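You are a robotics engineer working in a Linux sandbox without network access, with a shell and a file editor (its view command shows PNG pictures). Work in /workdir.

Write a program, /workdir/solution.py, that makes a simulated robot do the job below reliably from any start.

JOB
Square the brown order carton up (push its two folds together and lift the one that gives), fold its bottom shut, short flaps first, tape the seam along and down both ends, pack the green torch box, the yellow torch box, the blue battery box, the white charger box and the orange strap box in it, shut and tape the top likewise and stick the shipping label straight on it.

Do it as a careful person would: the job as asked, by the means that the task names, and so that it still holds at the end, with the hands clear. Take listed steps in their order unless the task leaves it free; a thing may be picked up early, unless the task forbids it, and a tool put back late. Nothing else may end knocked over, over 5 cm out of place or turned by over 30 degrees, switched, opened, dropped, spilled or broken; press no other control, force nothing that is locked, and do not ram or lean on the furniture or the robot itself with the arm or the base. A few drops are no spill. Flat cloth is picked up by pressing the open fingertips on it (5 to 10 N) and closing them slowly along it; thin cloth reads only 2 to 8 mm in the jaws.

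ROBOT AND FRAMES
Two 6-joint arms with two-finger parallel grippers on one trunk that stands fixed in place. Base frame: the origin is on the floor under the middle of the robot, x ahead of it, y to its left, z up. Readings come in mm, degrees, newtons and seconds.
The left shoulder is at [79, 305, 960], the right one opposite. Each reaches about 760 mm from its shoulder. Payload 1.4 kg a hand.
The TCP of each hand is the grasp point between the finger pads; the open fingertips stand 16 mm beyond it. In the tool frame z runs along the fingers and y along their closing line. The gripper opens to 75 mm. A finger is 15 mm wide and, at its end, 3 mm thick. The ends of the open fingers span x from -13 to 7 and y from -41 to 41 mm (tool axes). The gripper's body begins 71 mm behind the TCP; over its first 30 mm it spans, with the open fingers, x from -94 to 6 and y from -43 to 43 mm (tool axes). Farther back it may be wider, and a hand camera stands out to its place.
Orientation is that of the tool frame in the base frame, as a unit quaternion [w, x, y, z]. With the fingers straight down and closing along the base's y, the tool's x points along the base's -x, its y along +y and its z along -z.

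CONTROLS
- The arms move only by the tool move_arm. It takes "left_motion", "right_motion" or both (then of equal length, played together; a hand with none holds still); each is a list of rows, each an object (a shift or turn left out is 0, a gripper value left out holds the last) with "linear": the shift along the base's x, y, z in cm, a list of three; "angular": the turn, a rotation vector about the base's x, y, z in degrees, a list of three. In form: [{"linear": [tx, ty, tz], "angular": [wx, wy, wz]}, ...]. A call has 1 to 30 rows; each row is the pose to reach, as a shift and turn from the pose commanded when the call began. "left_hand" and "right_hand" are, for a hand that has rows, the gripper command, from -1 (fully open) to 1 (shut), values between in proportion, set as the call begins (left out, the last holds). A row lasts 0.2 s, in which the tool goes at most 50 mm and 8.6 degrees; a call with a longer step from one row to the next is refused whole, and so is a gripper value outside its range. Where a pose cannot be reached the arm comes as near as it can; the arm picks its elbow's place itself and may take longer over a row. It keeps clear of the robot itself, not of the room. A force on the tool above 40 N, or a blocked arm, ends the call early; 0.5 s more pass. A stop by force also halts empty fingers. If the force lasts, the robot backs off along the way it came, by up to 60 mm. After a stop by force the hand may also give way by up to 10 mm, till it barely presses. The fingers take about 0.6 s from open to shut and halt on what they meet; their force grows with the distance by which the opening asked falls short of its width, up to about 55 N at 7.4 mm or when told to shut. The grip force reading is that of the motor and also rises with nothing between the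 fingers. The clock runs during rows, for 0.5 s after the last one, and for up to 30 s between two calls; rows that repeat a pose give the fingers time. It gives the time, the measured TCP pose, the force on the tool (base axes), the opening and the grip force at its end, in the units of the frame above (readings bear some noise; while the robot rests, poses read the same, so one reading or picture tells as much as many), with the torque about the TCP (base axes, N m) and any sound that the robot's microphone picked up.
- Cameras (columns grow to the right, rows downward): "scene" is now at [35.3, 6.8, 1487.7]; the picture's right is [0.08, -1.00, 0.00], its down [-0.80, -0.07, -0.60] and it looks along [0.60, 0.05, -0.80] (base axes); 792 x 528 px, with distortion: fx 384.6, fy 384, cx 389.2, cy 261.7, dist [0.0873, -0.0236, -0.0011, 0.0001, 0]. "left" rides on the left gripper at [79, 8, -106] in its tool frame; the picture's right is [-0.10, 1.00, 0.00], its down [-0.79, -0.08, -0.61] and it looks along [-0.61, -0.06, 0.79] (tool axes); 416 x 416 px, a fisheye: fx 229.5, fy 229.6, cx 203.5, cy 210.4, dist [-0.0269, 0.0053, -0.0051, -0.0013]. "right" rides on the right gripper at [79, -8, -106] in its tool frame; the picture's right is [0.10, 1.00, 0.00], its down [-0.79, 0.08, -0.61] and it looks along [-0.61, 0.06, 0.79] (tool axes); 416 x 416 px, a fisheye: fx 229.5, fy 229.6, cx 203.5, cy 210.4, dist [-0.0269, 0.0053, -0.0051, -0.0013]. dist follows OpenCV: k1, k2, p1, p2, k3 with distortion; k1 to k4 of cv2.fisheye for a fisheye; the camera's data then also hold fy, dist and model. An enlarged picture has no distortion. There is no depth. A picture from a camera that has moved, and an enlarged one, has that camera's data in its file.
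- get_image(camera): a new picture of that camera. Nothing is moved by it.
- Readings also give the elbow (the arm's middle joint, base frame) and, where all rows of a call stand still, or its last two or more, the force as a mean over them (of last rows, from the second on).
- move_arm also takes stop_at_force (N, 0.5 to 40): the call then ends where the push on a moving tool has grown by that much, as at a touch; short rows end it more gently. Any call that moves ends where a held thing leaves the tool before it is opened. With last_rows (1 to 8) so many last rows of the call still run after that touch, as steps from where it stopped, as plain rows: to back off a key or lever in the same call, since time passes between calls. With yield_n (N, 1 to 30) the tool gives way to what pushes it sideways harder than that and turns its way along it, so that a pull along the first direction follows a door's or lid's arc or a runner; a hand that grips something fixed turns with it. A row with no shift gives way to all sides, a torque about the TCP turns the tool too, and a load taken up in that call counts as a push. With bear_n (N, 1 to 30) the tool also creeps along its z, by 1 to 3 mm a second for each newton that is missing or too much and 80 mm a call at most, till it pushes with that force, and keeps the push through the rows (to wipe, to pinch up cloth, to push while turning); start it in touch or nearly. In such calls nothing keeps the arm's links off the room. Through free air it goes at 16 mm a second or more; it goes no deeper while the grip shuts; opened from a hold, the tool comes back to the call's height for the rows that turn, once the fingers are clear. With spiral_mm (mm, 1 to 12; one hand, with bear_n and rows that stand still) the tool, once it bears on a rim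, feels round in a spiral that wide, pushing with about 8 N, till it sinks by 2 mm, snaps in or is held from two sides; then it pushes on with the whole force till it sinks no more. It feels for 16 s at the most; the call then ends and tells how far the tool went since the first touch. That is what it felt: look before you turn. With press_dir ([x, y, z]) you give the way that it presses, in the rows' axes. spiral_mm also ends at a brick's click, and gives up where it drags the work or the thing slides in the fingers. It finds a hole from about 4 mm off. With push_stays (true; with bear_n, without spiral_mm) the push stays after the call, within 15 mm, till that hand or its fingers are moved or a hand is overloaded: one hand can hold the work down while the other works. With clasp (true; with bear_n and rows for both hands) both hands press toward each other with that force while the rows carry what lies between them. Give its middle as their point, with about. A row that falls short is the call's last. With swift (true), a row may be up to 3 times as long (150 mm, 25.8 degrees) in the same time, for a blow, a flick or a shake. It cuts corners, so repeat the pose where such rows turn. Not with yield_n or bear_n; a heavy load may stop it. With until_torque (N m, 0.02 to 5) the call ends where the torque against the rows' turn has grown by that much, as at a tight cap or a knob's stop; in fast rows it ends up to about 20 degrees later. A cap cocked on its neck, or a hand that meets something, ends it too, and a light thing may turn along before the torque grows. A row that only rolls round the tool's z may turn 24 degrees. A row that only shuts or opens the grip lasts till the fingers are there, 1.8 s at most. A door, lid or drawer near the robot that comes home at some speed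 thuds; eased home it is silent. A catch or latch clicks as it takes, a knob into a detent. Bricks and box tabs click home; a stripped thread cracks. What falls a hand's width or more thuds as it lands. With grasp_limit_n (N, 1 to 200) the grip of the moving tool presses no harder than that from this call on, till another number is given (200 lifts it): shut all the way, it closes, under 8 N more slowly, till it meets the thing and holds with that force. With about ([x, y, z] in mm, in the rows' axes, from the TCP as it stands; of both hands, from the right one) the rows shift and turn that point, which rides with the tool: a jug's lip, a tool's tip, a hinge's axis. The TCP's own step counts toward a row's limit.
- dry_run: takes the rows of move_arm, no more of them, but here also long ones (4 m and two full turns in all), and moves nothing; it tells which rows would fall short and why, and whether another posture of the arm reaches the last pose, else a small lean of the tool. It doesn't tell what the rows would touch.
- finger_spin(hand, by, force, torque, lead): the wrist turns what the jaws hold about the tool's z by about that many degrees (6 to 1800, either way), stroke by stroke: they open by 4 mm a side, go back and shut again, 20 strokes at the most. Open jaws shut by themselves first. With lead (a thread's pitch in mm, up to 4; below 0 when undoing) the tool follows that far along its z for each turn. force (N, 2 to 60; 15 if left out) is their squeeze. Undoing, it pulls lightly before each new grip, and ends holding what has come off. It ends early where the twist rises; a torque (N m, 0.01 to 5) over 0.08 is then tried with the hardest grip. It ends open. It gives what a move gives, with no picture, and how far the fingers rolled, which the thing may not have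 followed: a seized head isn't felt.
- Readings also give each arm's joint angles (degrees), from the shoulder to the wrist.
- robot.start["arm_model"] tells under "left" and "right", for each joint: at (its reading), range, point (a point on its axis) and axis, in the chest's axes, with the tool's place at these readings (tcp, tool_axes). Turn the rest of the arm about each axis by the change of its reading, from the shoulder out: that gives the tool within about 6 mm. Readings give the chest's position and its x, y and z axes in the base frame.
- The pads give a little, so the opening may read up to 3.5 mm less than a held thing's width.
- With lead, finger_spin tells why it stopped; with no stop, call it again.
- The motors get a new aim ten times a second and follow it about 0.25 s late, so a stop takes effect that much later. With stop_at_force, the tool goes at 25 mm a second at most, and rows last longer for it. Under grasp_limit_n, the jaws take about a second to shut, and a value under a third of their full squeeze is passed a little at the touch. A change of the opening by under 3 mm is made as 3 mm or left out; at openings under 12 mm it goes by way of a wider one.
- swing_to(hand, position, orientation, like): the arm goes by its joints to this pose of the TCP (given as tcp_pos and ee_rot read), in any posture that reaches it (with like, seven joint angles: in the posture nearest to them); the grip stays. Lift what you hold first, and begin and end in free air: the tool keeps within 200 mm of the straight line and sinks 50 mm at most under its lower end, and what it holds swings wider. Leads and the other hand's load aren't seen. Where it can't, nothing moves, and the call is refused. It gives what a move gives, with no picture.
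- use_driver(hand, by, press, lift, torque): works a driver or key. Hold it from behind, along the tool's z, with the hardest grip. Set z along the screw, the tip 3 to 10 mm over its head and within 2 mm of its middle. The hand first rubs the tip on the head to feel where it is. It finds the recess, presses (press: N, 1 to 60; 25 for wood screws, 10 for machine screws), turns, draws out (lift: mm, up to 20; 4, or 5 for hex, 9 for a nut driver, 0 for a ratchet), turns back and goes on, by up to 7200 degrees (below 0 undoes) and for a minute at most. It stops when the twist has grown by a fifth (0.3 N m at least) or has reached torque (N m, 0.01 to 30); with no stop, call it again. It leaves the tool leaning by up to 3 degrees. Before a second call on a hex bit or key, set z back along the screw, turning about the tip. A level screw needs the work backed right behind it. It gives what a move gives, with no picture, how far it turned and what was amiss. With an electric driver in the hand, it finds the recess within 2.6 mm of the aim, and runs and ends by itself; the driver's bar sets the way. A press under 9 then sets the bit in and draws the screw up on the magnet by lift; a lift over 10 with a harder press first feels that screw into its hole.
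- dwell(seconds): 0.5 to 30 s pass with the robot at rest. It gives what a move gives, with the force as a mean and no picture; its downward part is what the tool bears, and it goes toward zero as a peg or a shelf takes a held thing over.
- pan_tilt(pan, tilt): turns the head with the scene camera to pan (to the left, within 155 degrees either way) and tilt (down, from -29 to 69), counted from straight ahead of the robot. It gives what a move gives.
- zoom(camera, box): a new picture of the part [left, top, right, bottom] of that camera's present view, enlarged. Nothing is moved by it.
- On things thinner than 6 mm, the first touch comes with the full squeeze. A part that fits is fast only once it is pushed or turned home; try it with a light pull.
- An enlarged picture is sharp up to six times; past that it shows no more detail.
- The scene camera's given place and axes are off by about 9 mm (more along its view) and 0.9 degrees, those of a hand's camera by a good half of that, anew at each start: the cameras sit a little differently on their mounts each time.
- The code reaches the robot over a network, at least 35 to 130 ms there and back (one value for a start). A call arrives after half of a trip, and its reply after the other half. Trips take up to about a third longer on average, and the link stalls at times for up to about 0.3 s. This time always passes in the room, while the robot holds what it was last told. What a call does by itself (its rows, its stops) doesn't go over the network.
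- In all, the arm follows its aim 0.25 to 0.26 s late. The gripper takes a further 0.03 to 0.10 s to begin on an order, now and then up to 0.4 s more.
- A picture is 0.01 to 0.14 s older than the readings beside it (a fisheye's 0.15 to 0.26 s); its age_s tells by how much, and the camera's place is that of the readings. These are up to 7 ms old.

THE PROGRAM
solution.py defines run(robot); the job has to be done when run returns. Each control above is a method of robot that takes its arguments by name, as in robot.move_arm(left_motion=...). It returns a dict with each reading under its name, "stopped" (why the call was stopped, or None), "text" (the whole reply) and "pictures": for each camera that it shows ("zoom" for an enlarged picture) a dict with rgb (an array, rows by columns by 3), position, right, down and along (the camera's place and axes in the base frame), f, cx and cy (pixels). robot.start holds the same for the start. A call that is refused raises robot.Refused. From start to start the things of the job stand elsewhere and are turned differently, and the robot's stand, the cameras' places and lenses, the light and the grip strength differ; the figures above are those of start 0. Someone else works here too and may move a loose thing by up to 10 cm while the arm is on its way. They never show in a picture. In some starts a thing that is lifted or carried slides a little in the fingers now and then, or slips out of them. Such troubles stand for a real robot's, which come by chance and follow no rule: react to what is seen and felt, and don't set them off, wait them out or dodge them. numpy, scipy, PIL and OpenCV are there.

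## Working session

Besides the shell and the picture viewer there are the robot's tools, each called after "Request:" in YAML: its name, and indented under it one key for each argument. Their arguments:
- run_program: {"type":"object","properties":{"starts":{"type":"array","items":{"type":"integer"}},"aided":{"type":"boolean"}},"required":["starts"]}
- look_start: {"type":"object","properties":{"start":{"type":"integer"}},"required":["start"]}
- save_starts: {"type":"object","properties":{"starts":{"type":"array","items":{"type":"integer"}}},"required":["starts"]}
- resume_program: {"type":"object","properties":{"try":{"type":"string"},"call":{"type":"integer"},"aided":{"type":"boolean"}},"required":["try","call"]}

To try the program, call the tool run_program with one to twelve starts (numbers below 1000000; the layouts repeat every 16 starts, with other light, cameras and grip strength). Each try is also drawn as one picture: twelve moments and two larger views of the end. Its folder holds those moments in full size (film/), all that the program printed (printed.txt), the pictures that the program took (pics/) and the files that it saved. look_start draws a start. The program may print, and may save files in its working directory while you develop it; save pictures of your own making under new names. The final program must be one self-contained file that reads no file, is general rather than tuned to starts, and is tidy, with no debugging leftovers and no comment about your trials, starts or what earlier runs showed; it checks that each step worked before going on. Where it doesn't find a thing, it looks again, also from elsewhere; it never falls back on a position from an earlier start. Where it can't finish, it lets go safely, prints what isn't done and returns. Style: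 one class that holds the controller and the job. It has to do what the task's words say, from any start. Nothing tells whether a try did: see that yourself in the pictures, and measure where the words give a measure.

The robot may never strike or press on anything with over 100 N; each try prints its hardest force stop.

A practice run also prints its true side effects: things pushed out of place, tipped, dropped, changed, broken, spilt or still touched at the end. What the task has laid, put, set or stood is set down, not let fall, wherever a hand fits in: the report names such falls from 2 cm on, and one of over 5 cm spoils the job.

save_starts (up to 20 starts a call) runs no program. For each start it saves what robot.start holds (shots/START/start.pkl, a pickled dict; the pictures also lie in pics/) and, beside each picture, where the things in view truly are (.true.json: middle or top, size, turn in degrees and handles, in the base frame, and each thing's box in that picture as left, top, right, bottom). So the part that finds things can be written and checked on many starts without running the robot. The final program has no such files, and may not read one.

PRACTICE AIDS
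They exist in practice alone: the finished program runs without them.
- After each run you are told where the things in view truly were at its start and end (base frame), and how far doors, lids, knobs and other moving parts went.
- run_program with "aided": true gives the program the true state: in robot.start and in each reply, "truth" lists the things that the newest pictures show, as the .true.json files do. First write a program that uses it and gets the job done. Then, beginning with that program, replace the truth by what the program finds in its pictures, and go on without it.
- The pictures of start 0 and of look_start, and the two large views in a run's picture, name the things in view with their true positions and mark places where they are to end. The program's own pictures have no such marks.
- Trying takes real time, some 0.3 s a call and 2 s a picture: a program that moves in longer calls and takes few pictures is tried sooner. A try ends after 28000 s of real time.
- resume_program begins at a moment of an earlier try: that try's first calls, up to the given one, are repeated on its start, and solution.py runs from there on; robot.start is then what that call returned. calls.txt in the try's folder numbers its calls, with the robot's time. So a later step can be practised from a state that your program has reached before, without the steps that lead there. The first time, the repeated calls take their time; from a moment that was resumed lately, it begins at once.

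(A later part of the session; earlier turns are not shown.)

```bash
cd /workdir && cat src/e_tape.py src/z_end.py && cat dev/e62.py && cat dev/build.py
```

```text
    # ------------------------------------------------------------ the tape gun

    def holding(self, G, *pushes):
        """The right hand's command that has the gun at G, bearing its weight and pushing as given."""
        return loaded('right', G @ self.gun_grip, (GUN_WEIGHT * Z, apply(G, GUN_CENTROID)), *pushes)

    def held_gun(self):
        return self.tool('right') @ inverse(self.gun_grip)

    def take_gun(self, slant=None):
        grip = handle_grip(slant)
        for _ in range(4):
            self.see_gun()
            G = self.poses['gun']
            self.travel(right=shifted(G @ grip, 85 * Z), grip={'right': 60})
            self.see_gun()
            if rows_between(G, self.poses['gun'], 9, 5) > 1:
                continue
            if self.descend('right', G @ grip, 40 * Z) < 9:
                self.grip('right', 0, rest=5)
                if 17 < self.width('right') < 29:
                    self.gun_grip, self.roller_error = inverse(G) @ self.tool('right'), np.zeros(3)
                    self.load['right'] = placed(inverse(self.gun_grip), GUN_BEADS)
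                    del self.solids['gun']
                    self.go(right=self.holding(shifted(G, 70 * Z)), step=15)
                    return
            self.grip('right', 60)
            self.go(right=shifted(G @ grip, 85 * Z))
            self.park('right')
        raise RuntimeError('the tape gun could not be taken')

    def lay_gun(self, G):
        self.travel(right=self.holding(shifted(G, 60 * Z)), step=28)
        self.go(right=[self.holding(shifted(G, 12 * Z)), shifted(G @ self.gun_grip, -2 * Z)], step=10, rest=3)
        self.load['right'] = None
        self.grip('right', 60)
        self.set_gun(G)
        self.go(right=shifted(self.aim['right'], 85 * Z))

    def ready_place(self):
        """Where the gun lies crosswise on its board, so that the hand can take it either way round."""
        def merit(G):
            raised = shifted(G, 70 * Z)
            holds = [handle_grip(slant) for slant in (None, HIGH_SLANT, LOW_SLANT)]
            grips = [shifted(G @ hold, height * Z) for hold in holds for height in (0, 85)]
            grips += [loaded('right', raised @ hold, (GUN_WEIGHT * Z, raised[:3, 3])) for hold in holds]
            q, margin = solve('right', np.array(grips))
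            hand, gun = self.beads('right', q, 60)[:, UPPER_BEADS:], placed(G, GUN_BEADS)
            return min(margin.min(), *(gap_to_solids(beads, self.solids['feeder'], floor=0).min() for beads in (hand, gun)))

        places = [self.poses['tools board'] @ level(x, y, yaw, GUN_HEIGHT - TABLE)
                  for y, yaw, x in itertools.product((-60, -45, -30, -75), (-90, -100, -80, -110, -70), (-85, -100, -70))]
        return max(places, key=lambda G: min(merit(G), 22))

    def lay_gun_ready(self):
        place = self.ready_place()
        self.take_gun()
        self.poses.setdefault('gun home', self.poses['gun'])
        self.lay_gun(place)
        self.park('right')
        self.see_gun()

    def put_gun_back(self):
        for _ in range(3):
            self.take_gun()
            self.lay_gun(self.poses['gun home'])
            self.park('right')
            self.see_gun()
            if rows_between(self.poses['gun'], self.poses['gun home'], 25, 12) < 1:
                return
        raise RuntimeError('the tape gun is not back in its place')

    # ------------------------------------------------------------ taping

    def seam(self):
        """Frame in the middle of the shut flaps, as the right hand's readings have it when the roller is there."""
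        return shifted(self.rim(), CARD / 2 * Z - self.roller_error)

    def rolling(self, y, z, attitude, force=(0, 0)):
        """The right hand's command that has the roller at (y, z) in the seam's plane, pushing along y and z."""
        seam = self.seam()
        G = seam @ gun_on_seam(y, z, *attitude)
        return self.holding(G, (seam[:3, :3] @ vec(0, *force), apply(G, ROLLER)))

    def roll(self, *stages, step=8):
        """Take the gun through stages, each as rolling takes it. Returns where the roller got to, and whether tape came off the roll."""
        self.sounds = []
        self.go(right=[self.rolling(*stage) for stage in stages], step=step, turn=4, rest=2)
        return apply(inverse(self.seam()) @ self.held_gun(), ROLLER), 'rip' in self.sounds

    def sight_gun(self, on_top=False):
        """Look where the roller truly is and whether the gun has turned in the jaws. On the carton, the roller's height is known."""
        def seen_at(*error):
            return pose(roller + error[:3], from_rotvec(error[3:]) @ G[:3, :3]) @ pose(-ROLLER)

        def model(*error):
            return gun_layers(seen_at(*error), from_behind=G[1, 0] < -0.6)

        def turned(angle):
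            error = (tcp - roller) - rot(G[:3, 1], angle) @ (tcp - roller)
            return vec(*error[:2], self.rim()[2, 3] + CARD / 2 + 12 - roller[2] if on_top else -7, *(angle * G[:3, 1]))

        G, tcp = self.held_gun(), self.tool('right')[:3, 3]
        roller = apply(G, ROLLER)
        view = self.close_up(apply(G, (10, -15, 0)), 170, bare=True)
        tape, red, dark = (likeness(view, colour) for colour in ('tape', 'red', 'dark'))
        both = np.maximum(tape, red)
        scores = [score * (120 / view['f']) ** 2 for score in (both.clip(-1, 0), both.clip(0), (red.clip(0) - tape.clip(0)) / 2, dark)]
        error = max((fitted(view, scores, model, turned(angle), (8, 8, 0.01 if on_top else 2, 1.5, 1.5, 1.5)) for angle in (0, -9, 9)),
                    key=lambda error: covered(view, scores, model(*error)) - 0.02 * error[3:] @ error[3:])
        if agreement(view, [both], model(*error)) < 0.3:
            raise RuntimeError('the tape gun is not where the hand should hold it')
        if abs(error[3:] @ G[:3, 1]) > 5:
            self.gun_grip[:3, :3] = rot(Y, -error[3:] @ G[:3, 1]) @ self.gun_grip[:3, :3]
        self.roller_error = roller + error[:3] - apply(self.held_gun(), ROLLER)

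    def pinning(self, height=0.0, force=(0, 0)):
        """The left hand pinning the carton by its seam, above the right arm and with its camera clear of that arm's elbow."""
        rim = self.rim()
        tip = apply(rim, (-4, -20, CARD / 2 + height))
        return loaded('left', at_tip(tip, rot(Z, -22) @ rot(Y, -45) @ DOWN), (rim[:3, :3] @ vec(0, *force), tip))

    def left_end_attitude(self):
        """The gun's attitude for the left end wall that leaves the right arm the most room."""
        seam, obstacles = self.seam(), self.obstacles('carton')
        left = self.beads('left', solve('left', self.pinning())[0], 0)
        stages = ((110, 12, (0, -6)), (147, 0, (0, 0)), (AT_WALL, -TAIL, (-7, 0)), (AT_WALL + 6, -TAIL, (0, 0)))

        def merit(attitude):
            margins = solve('right', np.array([self.rolling(y, z, attitude, force) for y, z, force in stages]))[1]
            q, _ = solve('right', np.array([seam @ gun_on_seam(y, z, *attitude) @ self.gun_grip for y, z, _ in stages]))
            right = self.beads('right', q, bare=True)
            rooms = (gap_to_beads(right, left) - 15, 4 * margins, 2 * gap_to_solids(right[:, UPPER_BEADS:], obstacles),
                     3 * gap_to_solids(right[:, UPPER_BEADS:], [solid(seam, (0, 0, -100), (WIDTH, LENGTH, 200))]))
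            change = (attitude - (58, 10, -3)) / vec(4, 5, 3)
            return -((40 - np.min(rooms, 1)).clip(0) ** 2).sum() - 12 * change @ change

        return max(np.array(list(itertools.product((53, 56, 59, 62), (8, 11, 14, 17, 20), (-4, -2, 0, 2))), float), key=merit)

    def tape_right_end(self):
        """Press the tape's end on the right wall and roll up over the edge."""
        upright, low = ((-10, 0, tilt + (0 if self.lower == OPEN else 4)) for tilt in (0, 5))
        for aside in (0, 0, 10, -10):
            self.travel(right=self.rolling(-AT_WALL - 50, -50, low), step=28)
            self.see_carton()
            self.sight_gun()
            self.roller_error[0] += aside
            (_, y, _), _ = self.roll((-AT_WALL, -TAIL, low), (-AT_WALL, -TAIL, low, (6.5, 0)))
            self.roller_error[1] -= np.clip(y + AT_WALL - 5, -12, 15)
            if self.roll((-AT_WALL, -23, upright, (6, 0)), (-AT_WALL, -8, upright, (4.5, 0)))[1]:
                break
            self.roll((-AT_WALL, -8, upright), (-AT_WALL - 40, -8, upright), step=20)
        else:
            raise RuntimeError('the tape does not stick')
        for lift in (0, 1, 2, 3):
            (_, y, z), _ = self.roll((-AT_WALL, 2, upright, (3, lift)), (-138, 8, upright, (2.3, lift)), (-132, 12, upright, (1.8, lift - 0.7)))
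            if y > -129 and z > 5:
                self.roll((-122, 12, upright, (1.5, -3)), (-108, 12, (-8, 0, 0), (1.5, -5)), (-90, 12, (-5, 0, 0), (1.5, -6)))
                return
        raise RuntimeError('the roller does not come over the edge')

    def tape_along(self, start, end):
        """Roll from one stage on the seam to another, and once more if no tape comes off."""
        for _ in range(3):
            self.sight_gun(on_top=True)
            if self.roll((*start, (0, -6)), (*end, (1, -6.5)))[1]:
                return
            self.roll(end, (end[0], 45, end[2]), (start[0] - 15, 45, start[2]), (start[0] - 15, *start[1:]), (start[0] - 15, *start[1:], (0, -6)), step=14)
        raise RuntimeError('the tape does not stick')

    def tape_left_end(self, attitude):
        """Roll over the left edge and down the wall. Returns whether tape came off there."""
        for further in (0, 6, 12):
            (_, _, z), _ = self.roll(*((y + further, z, attitude, force) for y, z, force in (
                (128, 12, (1, -3.5)), (136, 10, (1, -2.5)), (141, 0, (0.5, -1.5)), (141, -10, (-0.5, -0.5)))))
            if z < -2:
                break
        else:
            raise RuntimeError('the roller does not come over the edge')
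        for force in (7, 8.5, 10):
            self.roll((AT_WALL, -16, attitude, (-force, 0)))
            _, stuck = self.roll((AT_WALL, -TAIL, attitude, (-force, -1.5)))
            self.roll((AT_WALL + 3, -TAIL + 8, attitude))
            if stuck:
                return True
            self.roll((AT_WALL + 3, -16, attitude))
        return False

    def hold_flaps(self):
        self.reach_for(lambda: {'left': shifted(self.on_near_flap(self.rim(), 90), 50 * Z)}, self.see_carton, grip={'left': 40})
        self.go(left=[self.on_near_flap(self.rim(), 90), self.on_near_flap(self.rim(), 90, 8, beyond=8)], step=12, rest=2)
        self.holding_flaps = True

    def tape_shows(self):
        """Whether tape is seen on the seam from end to end."""
        view = self.close_up(self.rim()[:3, 3], 170)
        xs, ys = np.meshgrid(np.linspace(-6, 6, 5), np.arange(-116, 117, 2.0))
        scores, _ = sampled(view, likeness(view, 'tape'), apply(self.rim(), np.stack([xs, ys, np.full(xs.shape, CARD / 2)], -1)))
        return (scores.mean(1) > 0).all()

    def tape_seam(self):
        """Up the right end, along the seam and down the left end. The left hand holds the flaps until the tape does."""
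        if not self.holding_flaps:
            self.hold_flaps()
        self.take_gun(HIGH_SLANT if self.lower == OPEN else LOW_SLANT)
        self.tape_right_end()
        self.tape_along((-85, 12, (-5, 0, 0)), (22, 12, (0, 0, 0)))

        T = self.tool('left')
        self.holding_flaps = False
        self.go(left=[T, shifted(T, (0, 10, 25)), shifted(T, (0, 60, 55))], step=14, grip={'left': 46})
        self.travel(left=ALOFT, grip={'left': 0})
        self.see_carton()
        attitude = self.left_end_attitude()
        self.roll((50, 12, attitude, (0, -5.5)))
        self.tape_along((55, 12, attitude), (110, 12, attitude))
        self.see_carton()
        self.travel(left=self.pinning(30))
        self.go(left=[self.pinning(), self.pinning(0, (0, -8)), self.pinning(0, (3, -9))], step=8, rest=2)
        stuck = self.tape_left_end(attitude)
        self.go(left=[self.pinning(), self.pinning(30)], step=12, grip={'left': 6})
        self.travel(left=ALOFT)
        self.roll((AT_WALL + 12, -20, attitude), (AT_WALL + 12, 30, attitude), (100, 55, 0.6 * attitude), (0, 40, 0.1 * attitude), step=20)
        self.lay_gun(self.poses['gun'])
        self.park()
        self.see_carton()
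        if not (stuck and self.tape_shows()):
            raise RuntimeError('the tape has a gap')

    def steps(self):
        return [('find the things', self.survey),
                ('lay the tape gun ready', self.lay_gun_ready),
                ('square the carton up', self.square_up),
                ('stand it bottom up', self.turn_carton),
                ('bring it within reach', lambda: self.slide_carton(self.work_place())),
                ('fold the bottom shut', self.fold_flaps),
                ('tape the bottom', self.tape_seam),
                ('tip it over', self.turn_carton),
                ('stand it upright', lambda: self.turn_carton(70)),
                ('pack the boxes', self.pack),
                ('bring it within reach', lambda: self.slide_carton(self.work_place(), heavy=True)),
                ('spread the long flaps', self.spread_flaps),
                ('fold the top shut', self.fold_flaps),
                ('tape the top', self.tape_seam),
                ('put the tape gun back', self.put_gun_back),
                ('take the label', self.take_label),
                ('lay the label on the carton', self.lay_label),
                ('rub the label down', self.rub_label)]

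    def work(self):
        for name, step in self.steps():
            step()


def run(robot):
    CartonPacker(robot).work()
def main(c):
    c.holding_flaps=True; c.tape_seam()
import sys,glob,base64,os
# usage: build.py [final] | [exp=dev/x.py] [from=run:call] [until=step]
def source(): return ''.join(open(f).read() for f in sorted(glob.glob('/workdir/src/*.py')))
if __name__=='__main__':
    a=dict(x.split('=') if '=' in x else (x,1) for x in sys.argv[1:]); s=source()
    if 'final' not in a:
        st=None
        if 'from' in a:
            r,c=a['from'].split(':'); st=base64.b64encode(open(glob.glob('/workdir/runs/%s*/state_%s.pkl'%(r,c))[0],'rb').read()).decode()
        s=s[:s.index('def run(robot)')]+'STATE=%r\nUNTIL=%r\nBEGIN=%r\nVERBOSE=%r\nKEEP=%r\nPEEK=%r\n'%(st,a.get('until'),a.get('begin'),int(a.get('v',0)),'keep' in a,a.get('peek'))+open('/workdir/dev/harness.py').read()
        if 'exp' in a: s+='\n'+open(a['exp']).read()
    compile(s,'solution','exec'); open('/workdir/solution.py','w').write(s)
```

```bash
cd /workdir && cat src/c_sight.py src/d_carton.py
```

```text
    # ------------------------------------------------------------ seeing

    def unhidden(self, view, bare=False):
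        """Per pixel: 0 where an arm or, unless bare, what it holds is in the way, else 1."""
        clear = np.ones(view['rgb'].shape[:2], np.float32)
        for hand in HANDS:
            beads = self.beads(hand, solve(hand, self.tool(hand))[0], self.width(hand), bare)
            depths = (beads[:, :3] - view['position']) @ view['along']
            beads, depths = beads[depths > 60], depths[depths > 60]
            for pixel, radius in zip(project(view, beads[:, :3]), view['f'] * (1.15 * beads[:, 3] + 11) / depths):
                cv2.circle(clear, tuple(int(value) for value in pixel.clip(-9000, 9000)), int(radius), 0, -1)
        return clear

    def overview(self):
        """The head's whole view, with its colours worked out and what lies beyond the table masked."""
        view = remounted(self.call('get_image', camera='scene')['pictures']['scene'], self.mount)
        if self.tint is None:
            self.tint = table_tint(view)
        values, unhidden = chroma(view), self.unhidden(view)
        light = table_light(values, self.tint, unhidden)
        self.head = dict(view, size=view['rgb'].shape[1::-1], rgb=None, lights=np.dstack([values[..., 2], light]))
        tiles = corners(solid(pose(), (x, y, TABLE), (130, 200, 0)) for x in range(215, 1020, 130) for y in range(-700, 701, 200))
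        return dict(view, tones=tones(values, self.tint, light), unhidden=unhidden * (outline(view, tiles) > 0), print=3)

    def close_up(self, point, radius, bare=False):
        """An enlarged view from the head of what lies within radius of a point, matched to the overview's exposure."""
        size = np.array(self.head['size'])
        half = radius * self.head['f'] / np.dot(point - self.head['position'], self.head['along'])
        half = np.clip(half, size[1] / 12, size[1] / 2) * size / size[1]
        middle = np.clip(project(self.head, point), half, size - half)
        left, top, right, bottom = box = [int(value) for value in (*(middle - half), *(middle + half))]
        view = halved(remounted(self.call('zoom', camera='scene', box=box)['pictures']['zoom'], self.mount))
        values, unhidden = chroma(view), self.unhidden(view, bare)
        before, light = np.moveaxis(cv2.resize(self.head['lights'][top:bottom, left:right], unhidden.shape[::-1]), -1, 0)
        exposure = np.median((values[..., 2] - before)[unhidden >= unhidden.max()])
        strokes = 3 if view['f'] < 600 else 5  # pixels across printed strokes
        return dict(view, tones=tones(values, self.tint, light + exposure), unhidden=unhidden, print=strokes)

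    def calibrate(self):
        views = []
        for pan, tilt in ((-45, 66), (-30, 35), (30, 35), (45, 66), (0, 68), (0, 53)):
            self.call('pan_tilt', pan=pan, tilt=tilt)
            views.append(self.call('get_image', camera='scene')['pictures']['scene'])
        self.mount = mounting_error(views)

    def search(self, view, scores, model, height, yaws, joined=5):
        """The places (x, y, yaw) at which a model fits patches of its colour, the best first."""
        def cover(place):
            return covered(view, scores, model(*place))

        def fit(place):
            return agreement(view, scores, model(*place))

        def centred(point, yaw):
            moments = cv2.moments(outline(view, sum(model(*point[:2], yaw)[::2], [])) * view['unhidden'])
            middle = on_plane(view, vec(moments['m10'], moments['m01']) / (moments['m00'] + 1), height)
            return vec(*(2 * point - middle)[:2], yaw)

        points = patches(view, scores[0], height, joined)
        behind, beside, _ = apply(inverse(self.poses['card']), points).T
        groups = [sorted((centred(point, yaw) for yaw in yaws), key=cover)[-4:] for point in points[(behind < 0) | (abs(beside) > 260)]]
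        found = [max((fitted(view, scores, model, trial, (12, 12, 8), rounds=1) for trial in group), key=cover)
                 for group in sorted(groups, key=lambda group: fit(group[-1]))[-5:]]
        return sorted((place for place in found if fit(place) > 0), key=fit, reverse=True)

    def locate(self, name, scoring, model, height, radius, yaws, guess=None, joined=5, good=0.6, around=None):
        """A thing's place (x, y, yaw) and a view of it. It is sought at guess, around a point, all over, then with the head turned."""
        def guesses():
            if guess is not None:
                yield guess
            for point in (guess, around):
                if point is not None:
                    view = self.close_up(vec(*point[:2], height), radius + 170)
                    yield from self.search(view, scoring(view), model, height, yaws, joined)[:2]
            for pan in (0, 30, -30):
                if pan:
                    self.call('pan_tilt', pan=pan, tilt=50)
                view = self.overview()
                if pan:
                    self.call('pan_tilt', pan=0, tilt=53)
                    self.overview()
                yield from self.search(view, scoring(view), model, height, yaws, joined)[:3]

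        for trial in guesses():
            near = self.close_up(vec(*trial[:2], height), radius)
            scores = scoring(near)
            if trial is guess and in_sight(near, model(*guess)) < 0.25 and covered(near, scores[:1], model(*guess)) > -20:
                return guess, near
            turns = (0, 180) if len(scores) > 1 else (0,)
            place = max((fitted(near, scores, model, trial + (0, 0, turn), (8, 8, 4)) for turn in turns),
                        key=lambda place: covered(near, scores, model(*place)))
            if agreement(near, scores, model(*place)) > good:
                return place, near
        raise RuntimeError(f'the {name} is not to be seen')

    def known_place(self, name):
        return vec(*self.poses[name][:2, 3], heading(self.poses[name])) if name in self.poses else None

    def body(self, place=None, shear=None):
        """Frame at the middle of the carton's walls, with z toward its upper (or near) end."""
        place = self.place if place is None else place
        if self.lying:
            rise = CARD + WIDTH / 2 * np.sin(np.radians(self.shear if shear is None else shear))
            return level(*place, TABLE + rise) @ pose(R=rot(Y, -90))
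        return level(*place, TABLE + DEPTH / 2 + (FLAP if self.lower == OPEN else CARD / 2))

    def carton_at(self, place=None, shear=None, upper=None):
        return carton_solids(self.body(place, shear), self.shear if shear is None else shear,
                             self.upper if upper is None else upper, self.lower)

    def set_carton(self, place=None, **state):
        self.place = self.place if place is None else np.array(place, float)
        vars(self).update(state)
        self.solids['carton'] = self.carton_at()

    def see_carton(self):
        """The carton's place, and the angle between its walls as long as that can change."""
        def model(x, y, yaw, shear=self.shear):
            return [corners(self.carton_at((x, y, yaw), shear))]

        def scoring(view):
            flaps = corners([solid(self.rim(), (15, 0, 55), (WIDTH + 50, LENGTH + 50, 110))]) if self.upper == HALF_SHUT else []
            goods = corners([solid(self.rim(), (0, 0, -35), (WIDTH, LENGTH - 40, 0))]) if self.packed and self.upper != SHUT else []
            score = likeness(view, 'brown') * (outline(view, flaps) == 0)
            score = np.where(outline(view, corners(self.solids['card'])) > 0, score.clip(-1, 0), score)
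            return [np.where(outline(view, goods) > 0, score.clip(0), score)]

        (x, y, yaw), view = self.locate('carton', scoring, model, self.body((0, 0, 0))[2, 3], 260, range(-45, 46, 15), self.place,
                                        good=0.3 if self.upper == HALF_SHUT else 0.55)
        place = vec(x, y, wrap(yaw, 180))
        if self.shear > 45 and self.upper == self.lower == OPEN:
            *place, self.shear = fitted(view, scoring(view), model, vec(*place, self.shear), (5, 5, 2, 4))
        self.set_carton(place)
        return view

    def see_tube(self):
        """The lying carton's place and the angle between its walls."""
        view = self.close_up(vec(*self.place[:2], TABLE + 70), 290)
        scores = [likeness(view, 'brown')]

        def model(x, y, yaw, shear):
            return [corners(self.carton_at((x, y, yaw), np.clip(shear, 2, 135)))]

        x, y, _ = next(iter(patches(view, scores[0], TABLE + 70, 5)), (*self.place[:2], 0))
        found = [fitted(view, scores, model, vec(x, y, self.place[2], shear), (12, 12, 5, 12)) for shear in (5, 50, 90)]
        best = max(found, key=lambda parameters: agreement(view, scores, model(*parameters)))
        self.set_carton(best[:3], shear=float(np.clip(best[3], 2, 135)))
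        if agreement(view, scores, model(*best)) < 0.6:
            self.see_carton()

    def see_gun(self):
        place, _ = self.locate('tape gun', coloured('red'), lambda *place: [gun_red_parts(level(*place, GUN_HEIGHT))], GUN_HEIGHT + 20,
                            190, range(0, 360, 15), self.known_place('gun'), joined=25)
        self.set_gun(level(*place, GUN_HEIGHT))

    def set_gun(self, G):
        self.poses['gun'], self.solids['gun'] = G, gun_solids(G)

    def see_label(self):
        def model(*place):
            return [label_parts(level(*place, LABEL_HEIGHT), FLAT)]

        (x, y, yaw), _ = self.locate('label', coloured('white'), model, LABEL_HEIGHT, 110, range(-45, 46, 15), self.known_place('label'))
        label = self.poses['label'] = level(x, y, wrap(yaw, 180), LABEL_HEIGHT)
        self.solids['feeder'] = [solid(label, (26, 0, -38), (114, 116, 76)), solid(label, (0, 0, 0), (*LABEL_SIZE, 2))]

    def resting(self, colour, x, y, yaw):
        """The pose of a box at a place on its board, or beside it."""
        outside = max((max(np.abs(apply(inverse(T), (x, y, 0))[:2]) - half[:2]) for T, half in self.solids.get('order board', [])), default=-99)
        return level(x, y, yaw, np.interp(outside, (-10, 20), (BOARD_TOP, TABLE)) + GOODS[colour][2] / 2)

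    def box_model(self, colour):
        return lambda *place: box_layers(self.resting(colour, *place), np.array(GOODS[colour]), self.head['position'])

    def box_scoring(self, colour):
        """Scores a view for a box, leaving out what the boxes in front of it hide."""
        def distance(name):
            return np.linalg.norm((self.poses[name][:3, 3] - self.head['position'])[:2]) if name in self.poses else np.inf

        in_front = corners(self.solids[name][0] for name in GOODS if name in self.solids and distance(name) < distance(colour) - 30)
        return lambda view: box_scores(dict(view, unhidden=view['unhidden'] * (outline(view, in_front) == 0)), colour)

    def see_box(self, colour):
        length, _, height = GOODS[colour]
        others = [self.poses[name][:3, 3] for name in GOODS if name in self.solids]
        place, view = self.locate(colour + ' box', self.box_scoring(colour), self.box_model(colour), BOARD_TOP + height / 2, length / 2 + 50,
                                  range(0, 360, 20), self.known_place(colour), good=0.45, around=np.mean(others, 0) if others else None)
        self.set_box(colour, self.resting(colour, *place))
        return view

    def box_has_moved(self, colour, before):
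        """Whether a box, of which the hand may now hide a part, fits its known place worse than in an earlier view."""
        layers = self.box_model(colour)(*self.known_place(colour))
        now = self.close_up(self.poses[colour][:3, 3], GOODS[colour][0] / 2 + 50)
        fits = [agreement(view, [score * now['unhidden'] for score in self.box_scoring(colour)(view)], layers) for view in (before, now)]
        return fits[1] < fits[0] - 0.25

    def set_box(self, colour, B):
        self.poses[colour], self.solids[colour] = B, [solid(B, (0, 0, 0), GOODS[colour])]

    def see_card(self):
        def model(*place):
            return [corners([sign_solid(level(*place))])]

        view = self.overview()
        white = [cv2.morphologyEx(likeness(view, 'white'), cv2.MORPH_CLOSE, np.ones((25, 25))) * view['unhidden']]
        trial = max((vec(x, y, 0) for x in range(500, 900, 40) for y in range(-200, 350, 50)), key=lambda place: covered(view, white, model(*place)))
        self.poses['card'] = level(*fitted(view, white, model, trial, (20, 20, 4)))
        self.solids['card'] = [sign_solid(self.poses['card'])]

    def see_scale(self):
        """Correct the head camera's place along its view by the known size of the flat carton."""
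        def model(x, y, yaw, nearer):
            return [[part - nearer * view['along'] * (0, 0, 1) for part in corners(self.carton_at((x, y, yaw)))]]

        view = self.see_carton()
        nearer = fitted(view, [likeness(view, 'brown')], model, vec(*self.place, -OUTLINE_GAIN), (3, 3, 1, 8))[3]
        self.mount[2] += np.clip(nearer + OUTLINE_GAIN, -20, 20)
        self.overview()
        self.see_carton()

    def see_boards(self):
        """The two boards, each of which lies under some of the things."""
        goods = np.mean([self.poses[colour][:2, 3] for colour in GOODS], 0)
        tools = (self.poses['label'][:2, 3] + 2 * self.poses['gun'][:2, 3]) / 3
        for name, size, middle, yaw in (('order board', (210, 320, 8), goods, heading(self.poses['green'])),
                                        ('tools board', (340, 270, 8), tools, heading(self.poses['label']))):
            def model(*place, size=size):
                return [corners([solid(level(*place), (0, 0, 4), size)])]

            near = self.close_up(vec(*middle, TABLE), 260)
            self.poses[name] = level(*fitted(near, [likeness(near, 'slate')], model, vec(*middle, yaw), (25, 25, 4)))
            self.solids[name] = [solid(self.poses[name], (0, 0, 4), size)]

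    def survey(self):
        self.travel(PARKED, PARKED, grip={'left': 0, 'right': 0})
        self.calibrate()
        self.see_card()
        self.see_scale()
        self.see_gun()
        self.see_label()
        for colour in GOODS:
            self.see_box(colour)
        self.see_boards()

    # ------------------------------------------------------------ squaring the carton

    def lane(self):
        """The range of y between the two boards."""
        right, left = (np.vstack(corners(self.solids[name]))[:, 1] for name in ('tools board', 'order board'))
        return right.max(), left.min()

    def at_folds(self, base, shear, force, leans, lift=0.0, apart=0.0):
        """Both hands squeezing the folds of the lying carton. base is the middle of the wall it lies on."""
        R = base[:3, :3]
        left_tip = apply(base, (0, LENGTH / 2 + 4 + apart, lift))
        fold = apply(base, vec(0, -LENGTH / 2 - 2 - apart, 4) + rot(X, -shear) @ (0, -WIDTH, 0))
        squeeze = force * unit(apply(base, (0, LENGTH / 2, 4)) - fold)
        ahead = np.interp(np.hypot(fold[0] - 60, fold[1] + 300) + 0.5 * (fold[2] - TABLE), (480, 610), (20, 44))
        left, right = (R @ rot(X, -lean) @ rot(Y, -tilt) @ DOWN for lean, tilt in zip(leans, (20, ahead)))
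        overlap = np.interp(shear, (2, 8, 22, 45), (3, 9, 9, 13))
        planted = -Z * min(force, 2.5) * (lift == 0)
        return {'left': loaded('left', at_tip(left_tip, left, x=6), (planted - squeeze * (1, 1, 0.3), left_tip)),
                'right': loaded('right', pose(fold + right @ (-2, -5, overlap - 16), right), (squeeze + 0.6 * Z * (shear > 3), fold))}

    def base_frame(self):
        return level(*self.place) @ pose((0, WIDTH / 2 * np.cos(np.radians(self.shear)), 0))

    def reach_for(self, goals, see, grip):
        """Travel to the poses that goals() gives, and look again there, until the carton is where they expect it."""
        for _ in range(4):
            before = self.place
            self.travel(**goals(), grip=grip)
            see()
            if np.linalg.norm((self.place - before) * (1, 1, 2.5)) < 15:
                return
        raise RuntimeError('the carton does not stay put')

    def pop(self):
        """Push the folds of the flat carton together, lifting the right one, until it gives. Returns the table's felt heights."""
        def start(height):
            pair = self.at_folds(self.base_frame(), 2, 0, (6, -4), apart=12)
            return {hand: shifted(pair[hand], Z * height) for hand in HANDS}

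        self.reach_for(lambda: start(70), self.see_carton, grip={'left': 0, 'right': 0})
        base = self.base_frame()
        felt = self.feel_down(start(0))

        def squeeze(*stages):
            pairs = [self.at_folds(base, *stage) for stage in stages]
            self.go_both([{hand: shifted(pair[hand], felt[hand]) for hand in HANDS} for pair in pairs], step=8, rest=2)
            return np.linalg.norm(apply(self.tool('left'), (0, 0, 16)) - apply(self.tool('right'), (0, 0, 10)))

        squeeze((2, 0, (6, -4), 2, 12), (2, 3, (8, -6), 2), (2, 8, (8, -6)))
        flat = squeeze((8, 8, (8, -8)), (22, 8, (8, 0)), (22, 8, (8, 18)))
        for force in (19, 23, 26):
            squeeze((22, 10, (8, 18)), (22, force, (8, 18)), (22, force, (8, 18)))
            if squeeze((24, 9, (8, 18)), (42, 6, (8, 14))) < flat - 12:
                return felt
        squeeze((22, 4, (8, 0)), (3, 4, (8, -6)), (3, 0, (8, -6), 4, 10))
        self.go_both([start(70)])
        raise RuntimeError('the carton did not open')

    def square_up(self):
        """Open the carton and fold it past square for a while, so that it springs back to square."""
        self.see_tube()
        if self.shear > 85:
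            return
        if self.shear < 15:
            self.set_carton(shear=2.0)
            felt = self.pop()
            shear = 45.0
        else:
            felt, shear = dict.fromkeys(HANDS, 0 * Z), self.shear
        base = self.base_frame()

        def held(base, shear, force, lift=12.0, apart=0.0):
            leans = np.interp(shear, (45, 78, 100, 125), (8, 26, 46, 60)), np.interp(shear, (55, 125), (12, 20))
            pair = self.at_folds(base, shear, force, leans, lift, apart)
            return {hand: shifted(pair[hand], felt[hand]) for hand in HANDS}

        if self.shear >= 15:
            self.travel(**{hand: shifted(T, 30 * Z) for hand, T in held(base, self.shear, 0, apart=25).items()}, grip={'left': 0, 'right': 0})
            self.go_both([held(base, self.shear, 0, apart=15)], step=12)
        right, left = self.lane()
        goal = level(410, max(right + 145, left - 330), 0)
        self.go_both([held(blend(base, goal, share), shear + (78 - shear) * share, 4.5) for share in np.linspace(0, 1, 5)]
                     + [held(goal, shear, 4) for shear in (90, 102, 115, 127)], step=10, rest=2)
        self.call('dwell', seconds=10)
        self.go_both([held(goal, shear, 0) for shear in (110, 95, 82)] + [held(goal, 78, 0, lift=70, apart=45)], step=15)
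        self.set_carton((*goal[:2, 3], 0), shear=90.0)
        self.see_tube()
        if self.shear < 85:
            raise RuntimeError('the carton is not square')

    # ------------------------------------------------------------ moving the carton

    def clasped(self, middle, yaw, pitch, force, apart=0.0):
        """Both hands pressing the outer face of an open finger on the carton's end walls."""
        W, pair = pose(middle, rot(Z, yaw) @ rot(Y, pitch)), {}
        for hand, side in SIDE.items():
            tip = vec(0, side * (LENGTH / 2 + 2 + apart), 0)
            R = frame(rot(Z, -25 * side) @ X, -Z)
            T = W @ at_tip(tip, R, x=1, y=-side * (FULL_OPENING / 2 + 3))
            pair[hand] = loaded(hand, T, (0.6 * Z * (force > 0) - side * force * W[:3, 1], apply(W, tip)))
        return pair

    def balance_point(self):
        return apply(self.body(), Z * 15 * ((self.lower == SHUT) - (self.upper == SHUT)))

    def clasp_way(self, goal, turn, pitch, heavy=False):
        """Arguments of clasped along the way that takes the carton to goal, turning it forward by a right angle or not at all."""
        start, force = self.balance_point(), 10 if heavy else 6
        end = vec(*goal[:2], start[2])
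        top = start[2] + (0 if heavy else 12)
        if turn:
            reaches = [DEPTH / 2 + (2 if flaps == SHUT else FLAP) for flaps in (self.upper, self.lower)]
            offset = (start - self.body()[:3, 3]) @ self.body()[:3, 2]
            top = TABLE + 14 + np.hypot(reaches[1] + offset, WIDTH / 2 + CARD)
            end[2] = TABLE + (reaches[1] + offset if self.lying else WIDTH / 2 + CARD)
        yaw = self.place[2]
        way = [(start + 15 * Z, yaw, pitch, 0, 28), (start, yaw, pitch, 0, 8), (start, yaw, pitch, force)]
        way += [(vec(*start[:2], max(top, start[2])), yaw, pitch, force)]
        way += [(vec(*(start + (end - start) * min(1, share * 2))[:2], max(top, start[2])), yaw + (goal[2] - yaw) * min(1, share * 2),
                 pitch + 90 * turn * share, force) for share in np.linspace(0, 1, 7)[1:]]
        pitch += 90 * turn
        return way + [(end - 2 * Z, goal[2], pitch, force), (end - 2 * Z, goal[2], pitch, 0, 6), (end + 10 * Z, goal[2], pitch, 0, 28)]

    def best_clasp(self, goals, turn, heavy=False):
        """The roomiest way to one of the goals: its room, the goal and the hands' pitch."""
        obstacles, options = self.obstacles('carton'), []
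        for goal, pitch in itertools.product(goals, (15, 20, 25, 30, 35) if turn else (30, 45, 60, 75, 90)):
            pairs = [self.clasped(*stage) for stage in self.clasp_way(goal, turn, pitch, heavy)]
            room = min(self.room(hand, np.array([pair[hand] for pair in pairs]), obstacles, FULL_OPENING).min() for hand in HANDS)
            options.append((min(room, 35) - 0.05 * abs(pitch - (25 if turn else 55)), goal, pitch))
        return max(options, key=lambda option: option[0])

    def carry_carton(self, goals, turn=False, heavy=False):
        plan = {}

        def approach():
            room, plan['goal'], plan['pitch'] = self.best_clasp(goals, turn, heavy)
            if room < -4:
                raise RuntimeError('the hands have no room to take the carton')
            return self.clasped(*self.clasp_way(plan['goal'], turn, plan['pitch'], heavy)[0])

        self.reach_for(approach, self.see_carton, grip=dict.fromkeys(HANDS, FULL_OPENING))
        pairs = [self.clasped(*stage) for stage in self.clasp_way(plan['goal'], turn, plan['pitch'], heavy)]
        self.go_both(pairs[1:3], step=9, rest=2)
        self.go_both(pairs[3:-2], step=12, turn=5, rest=2)
        self.go_both(pairs[-2:], step=9, grip=dict.fromkeys(HANDS, FULL_OPENING))
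        if turn:
            if not self.lying:
                self.upper, self.lower = self.lower, self.upper
            self.lying = not self.lying
        self.set_carton(plan['goal'])
        self.see_carton()

    def slide_carton(self, goal, heavy=False, slack=12):
        """Bring the carton to a place, unless it is there already."""
        for _ in range(3):
            if np.linalg.norm((self.place - goal) * (1, 1, 3)) < slack:
                return
            self.carry_carton([goal], heavy=heavy)
            slack = max(slack, 25)

    def turn_carton(self, prefer_y=0.0):
        """Tip the carton forward, away from the robot, by a right angle."""
        right, left = self.lane()
        middle = (right + left) / 2
        goals = [(x, y, 0) for x in (385, 400) for y in {np.clip(prefer_y, right + 150, left - 150), middle}]
        if self.best_clasp(goals, True)[0] < 10:
            self.slide_carton((420, middle, 0))
        self.carry_carton(goals, turn=True)
```

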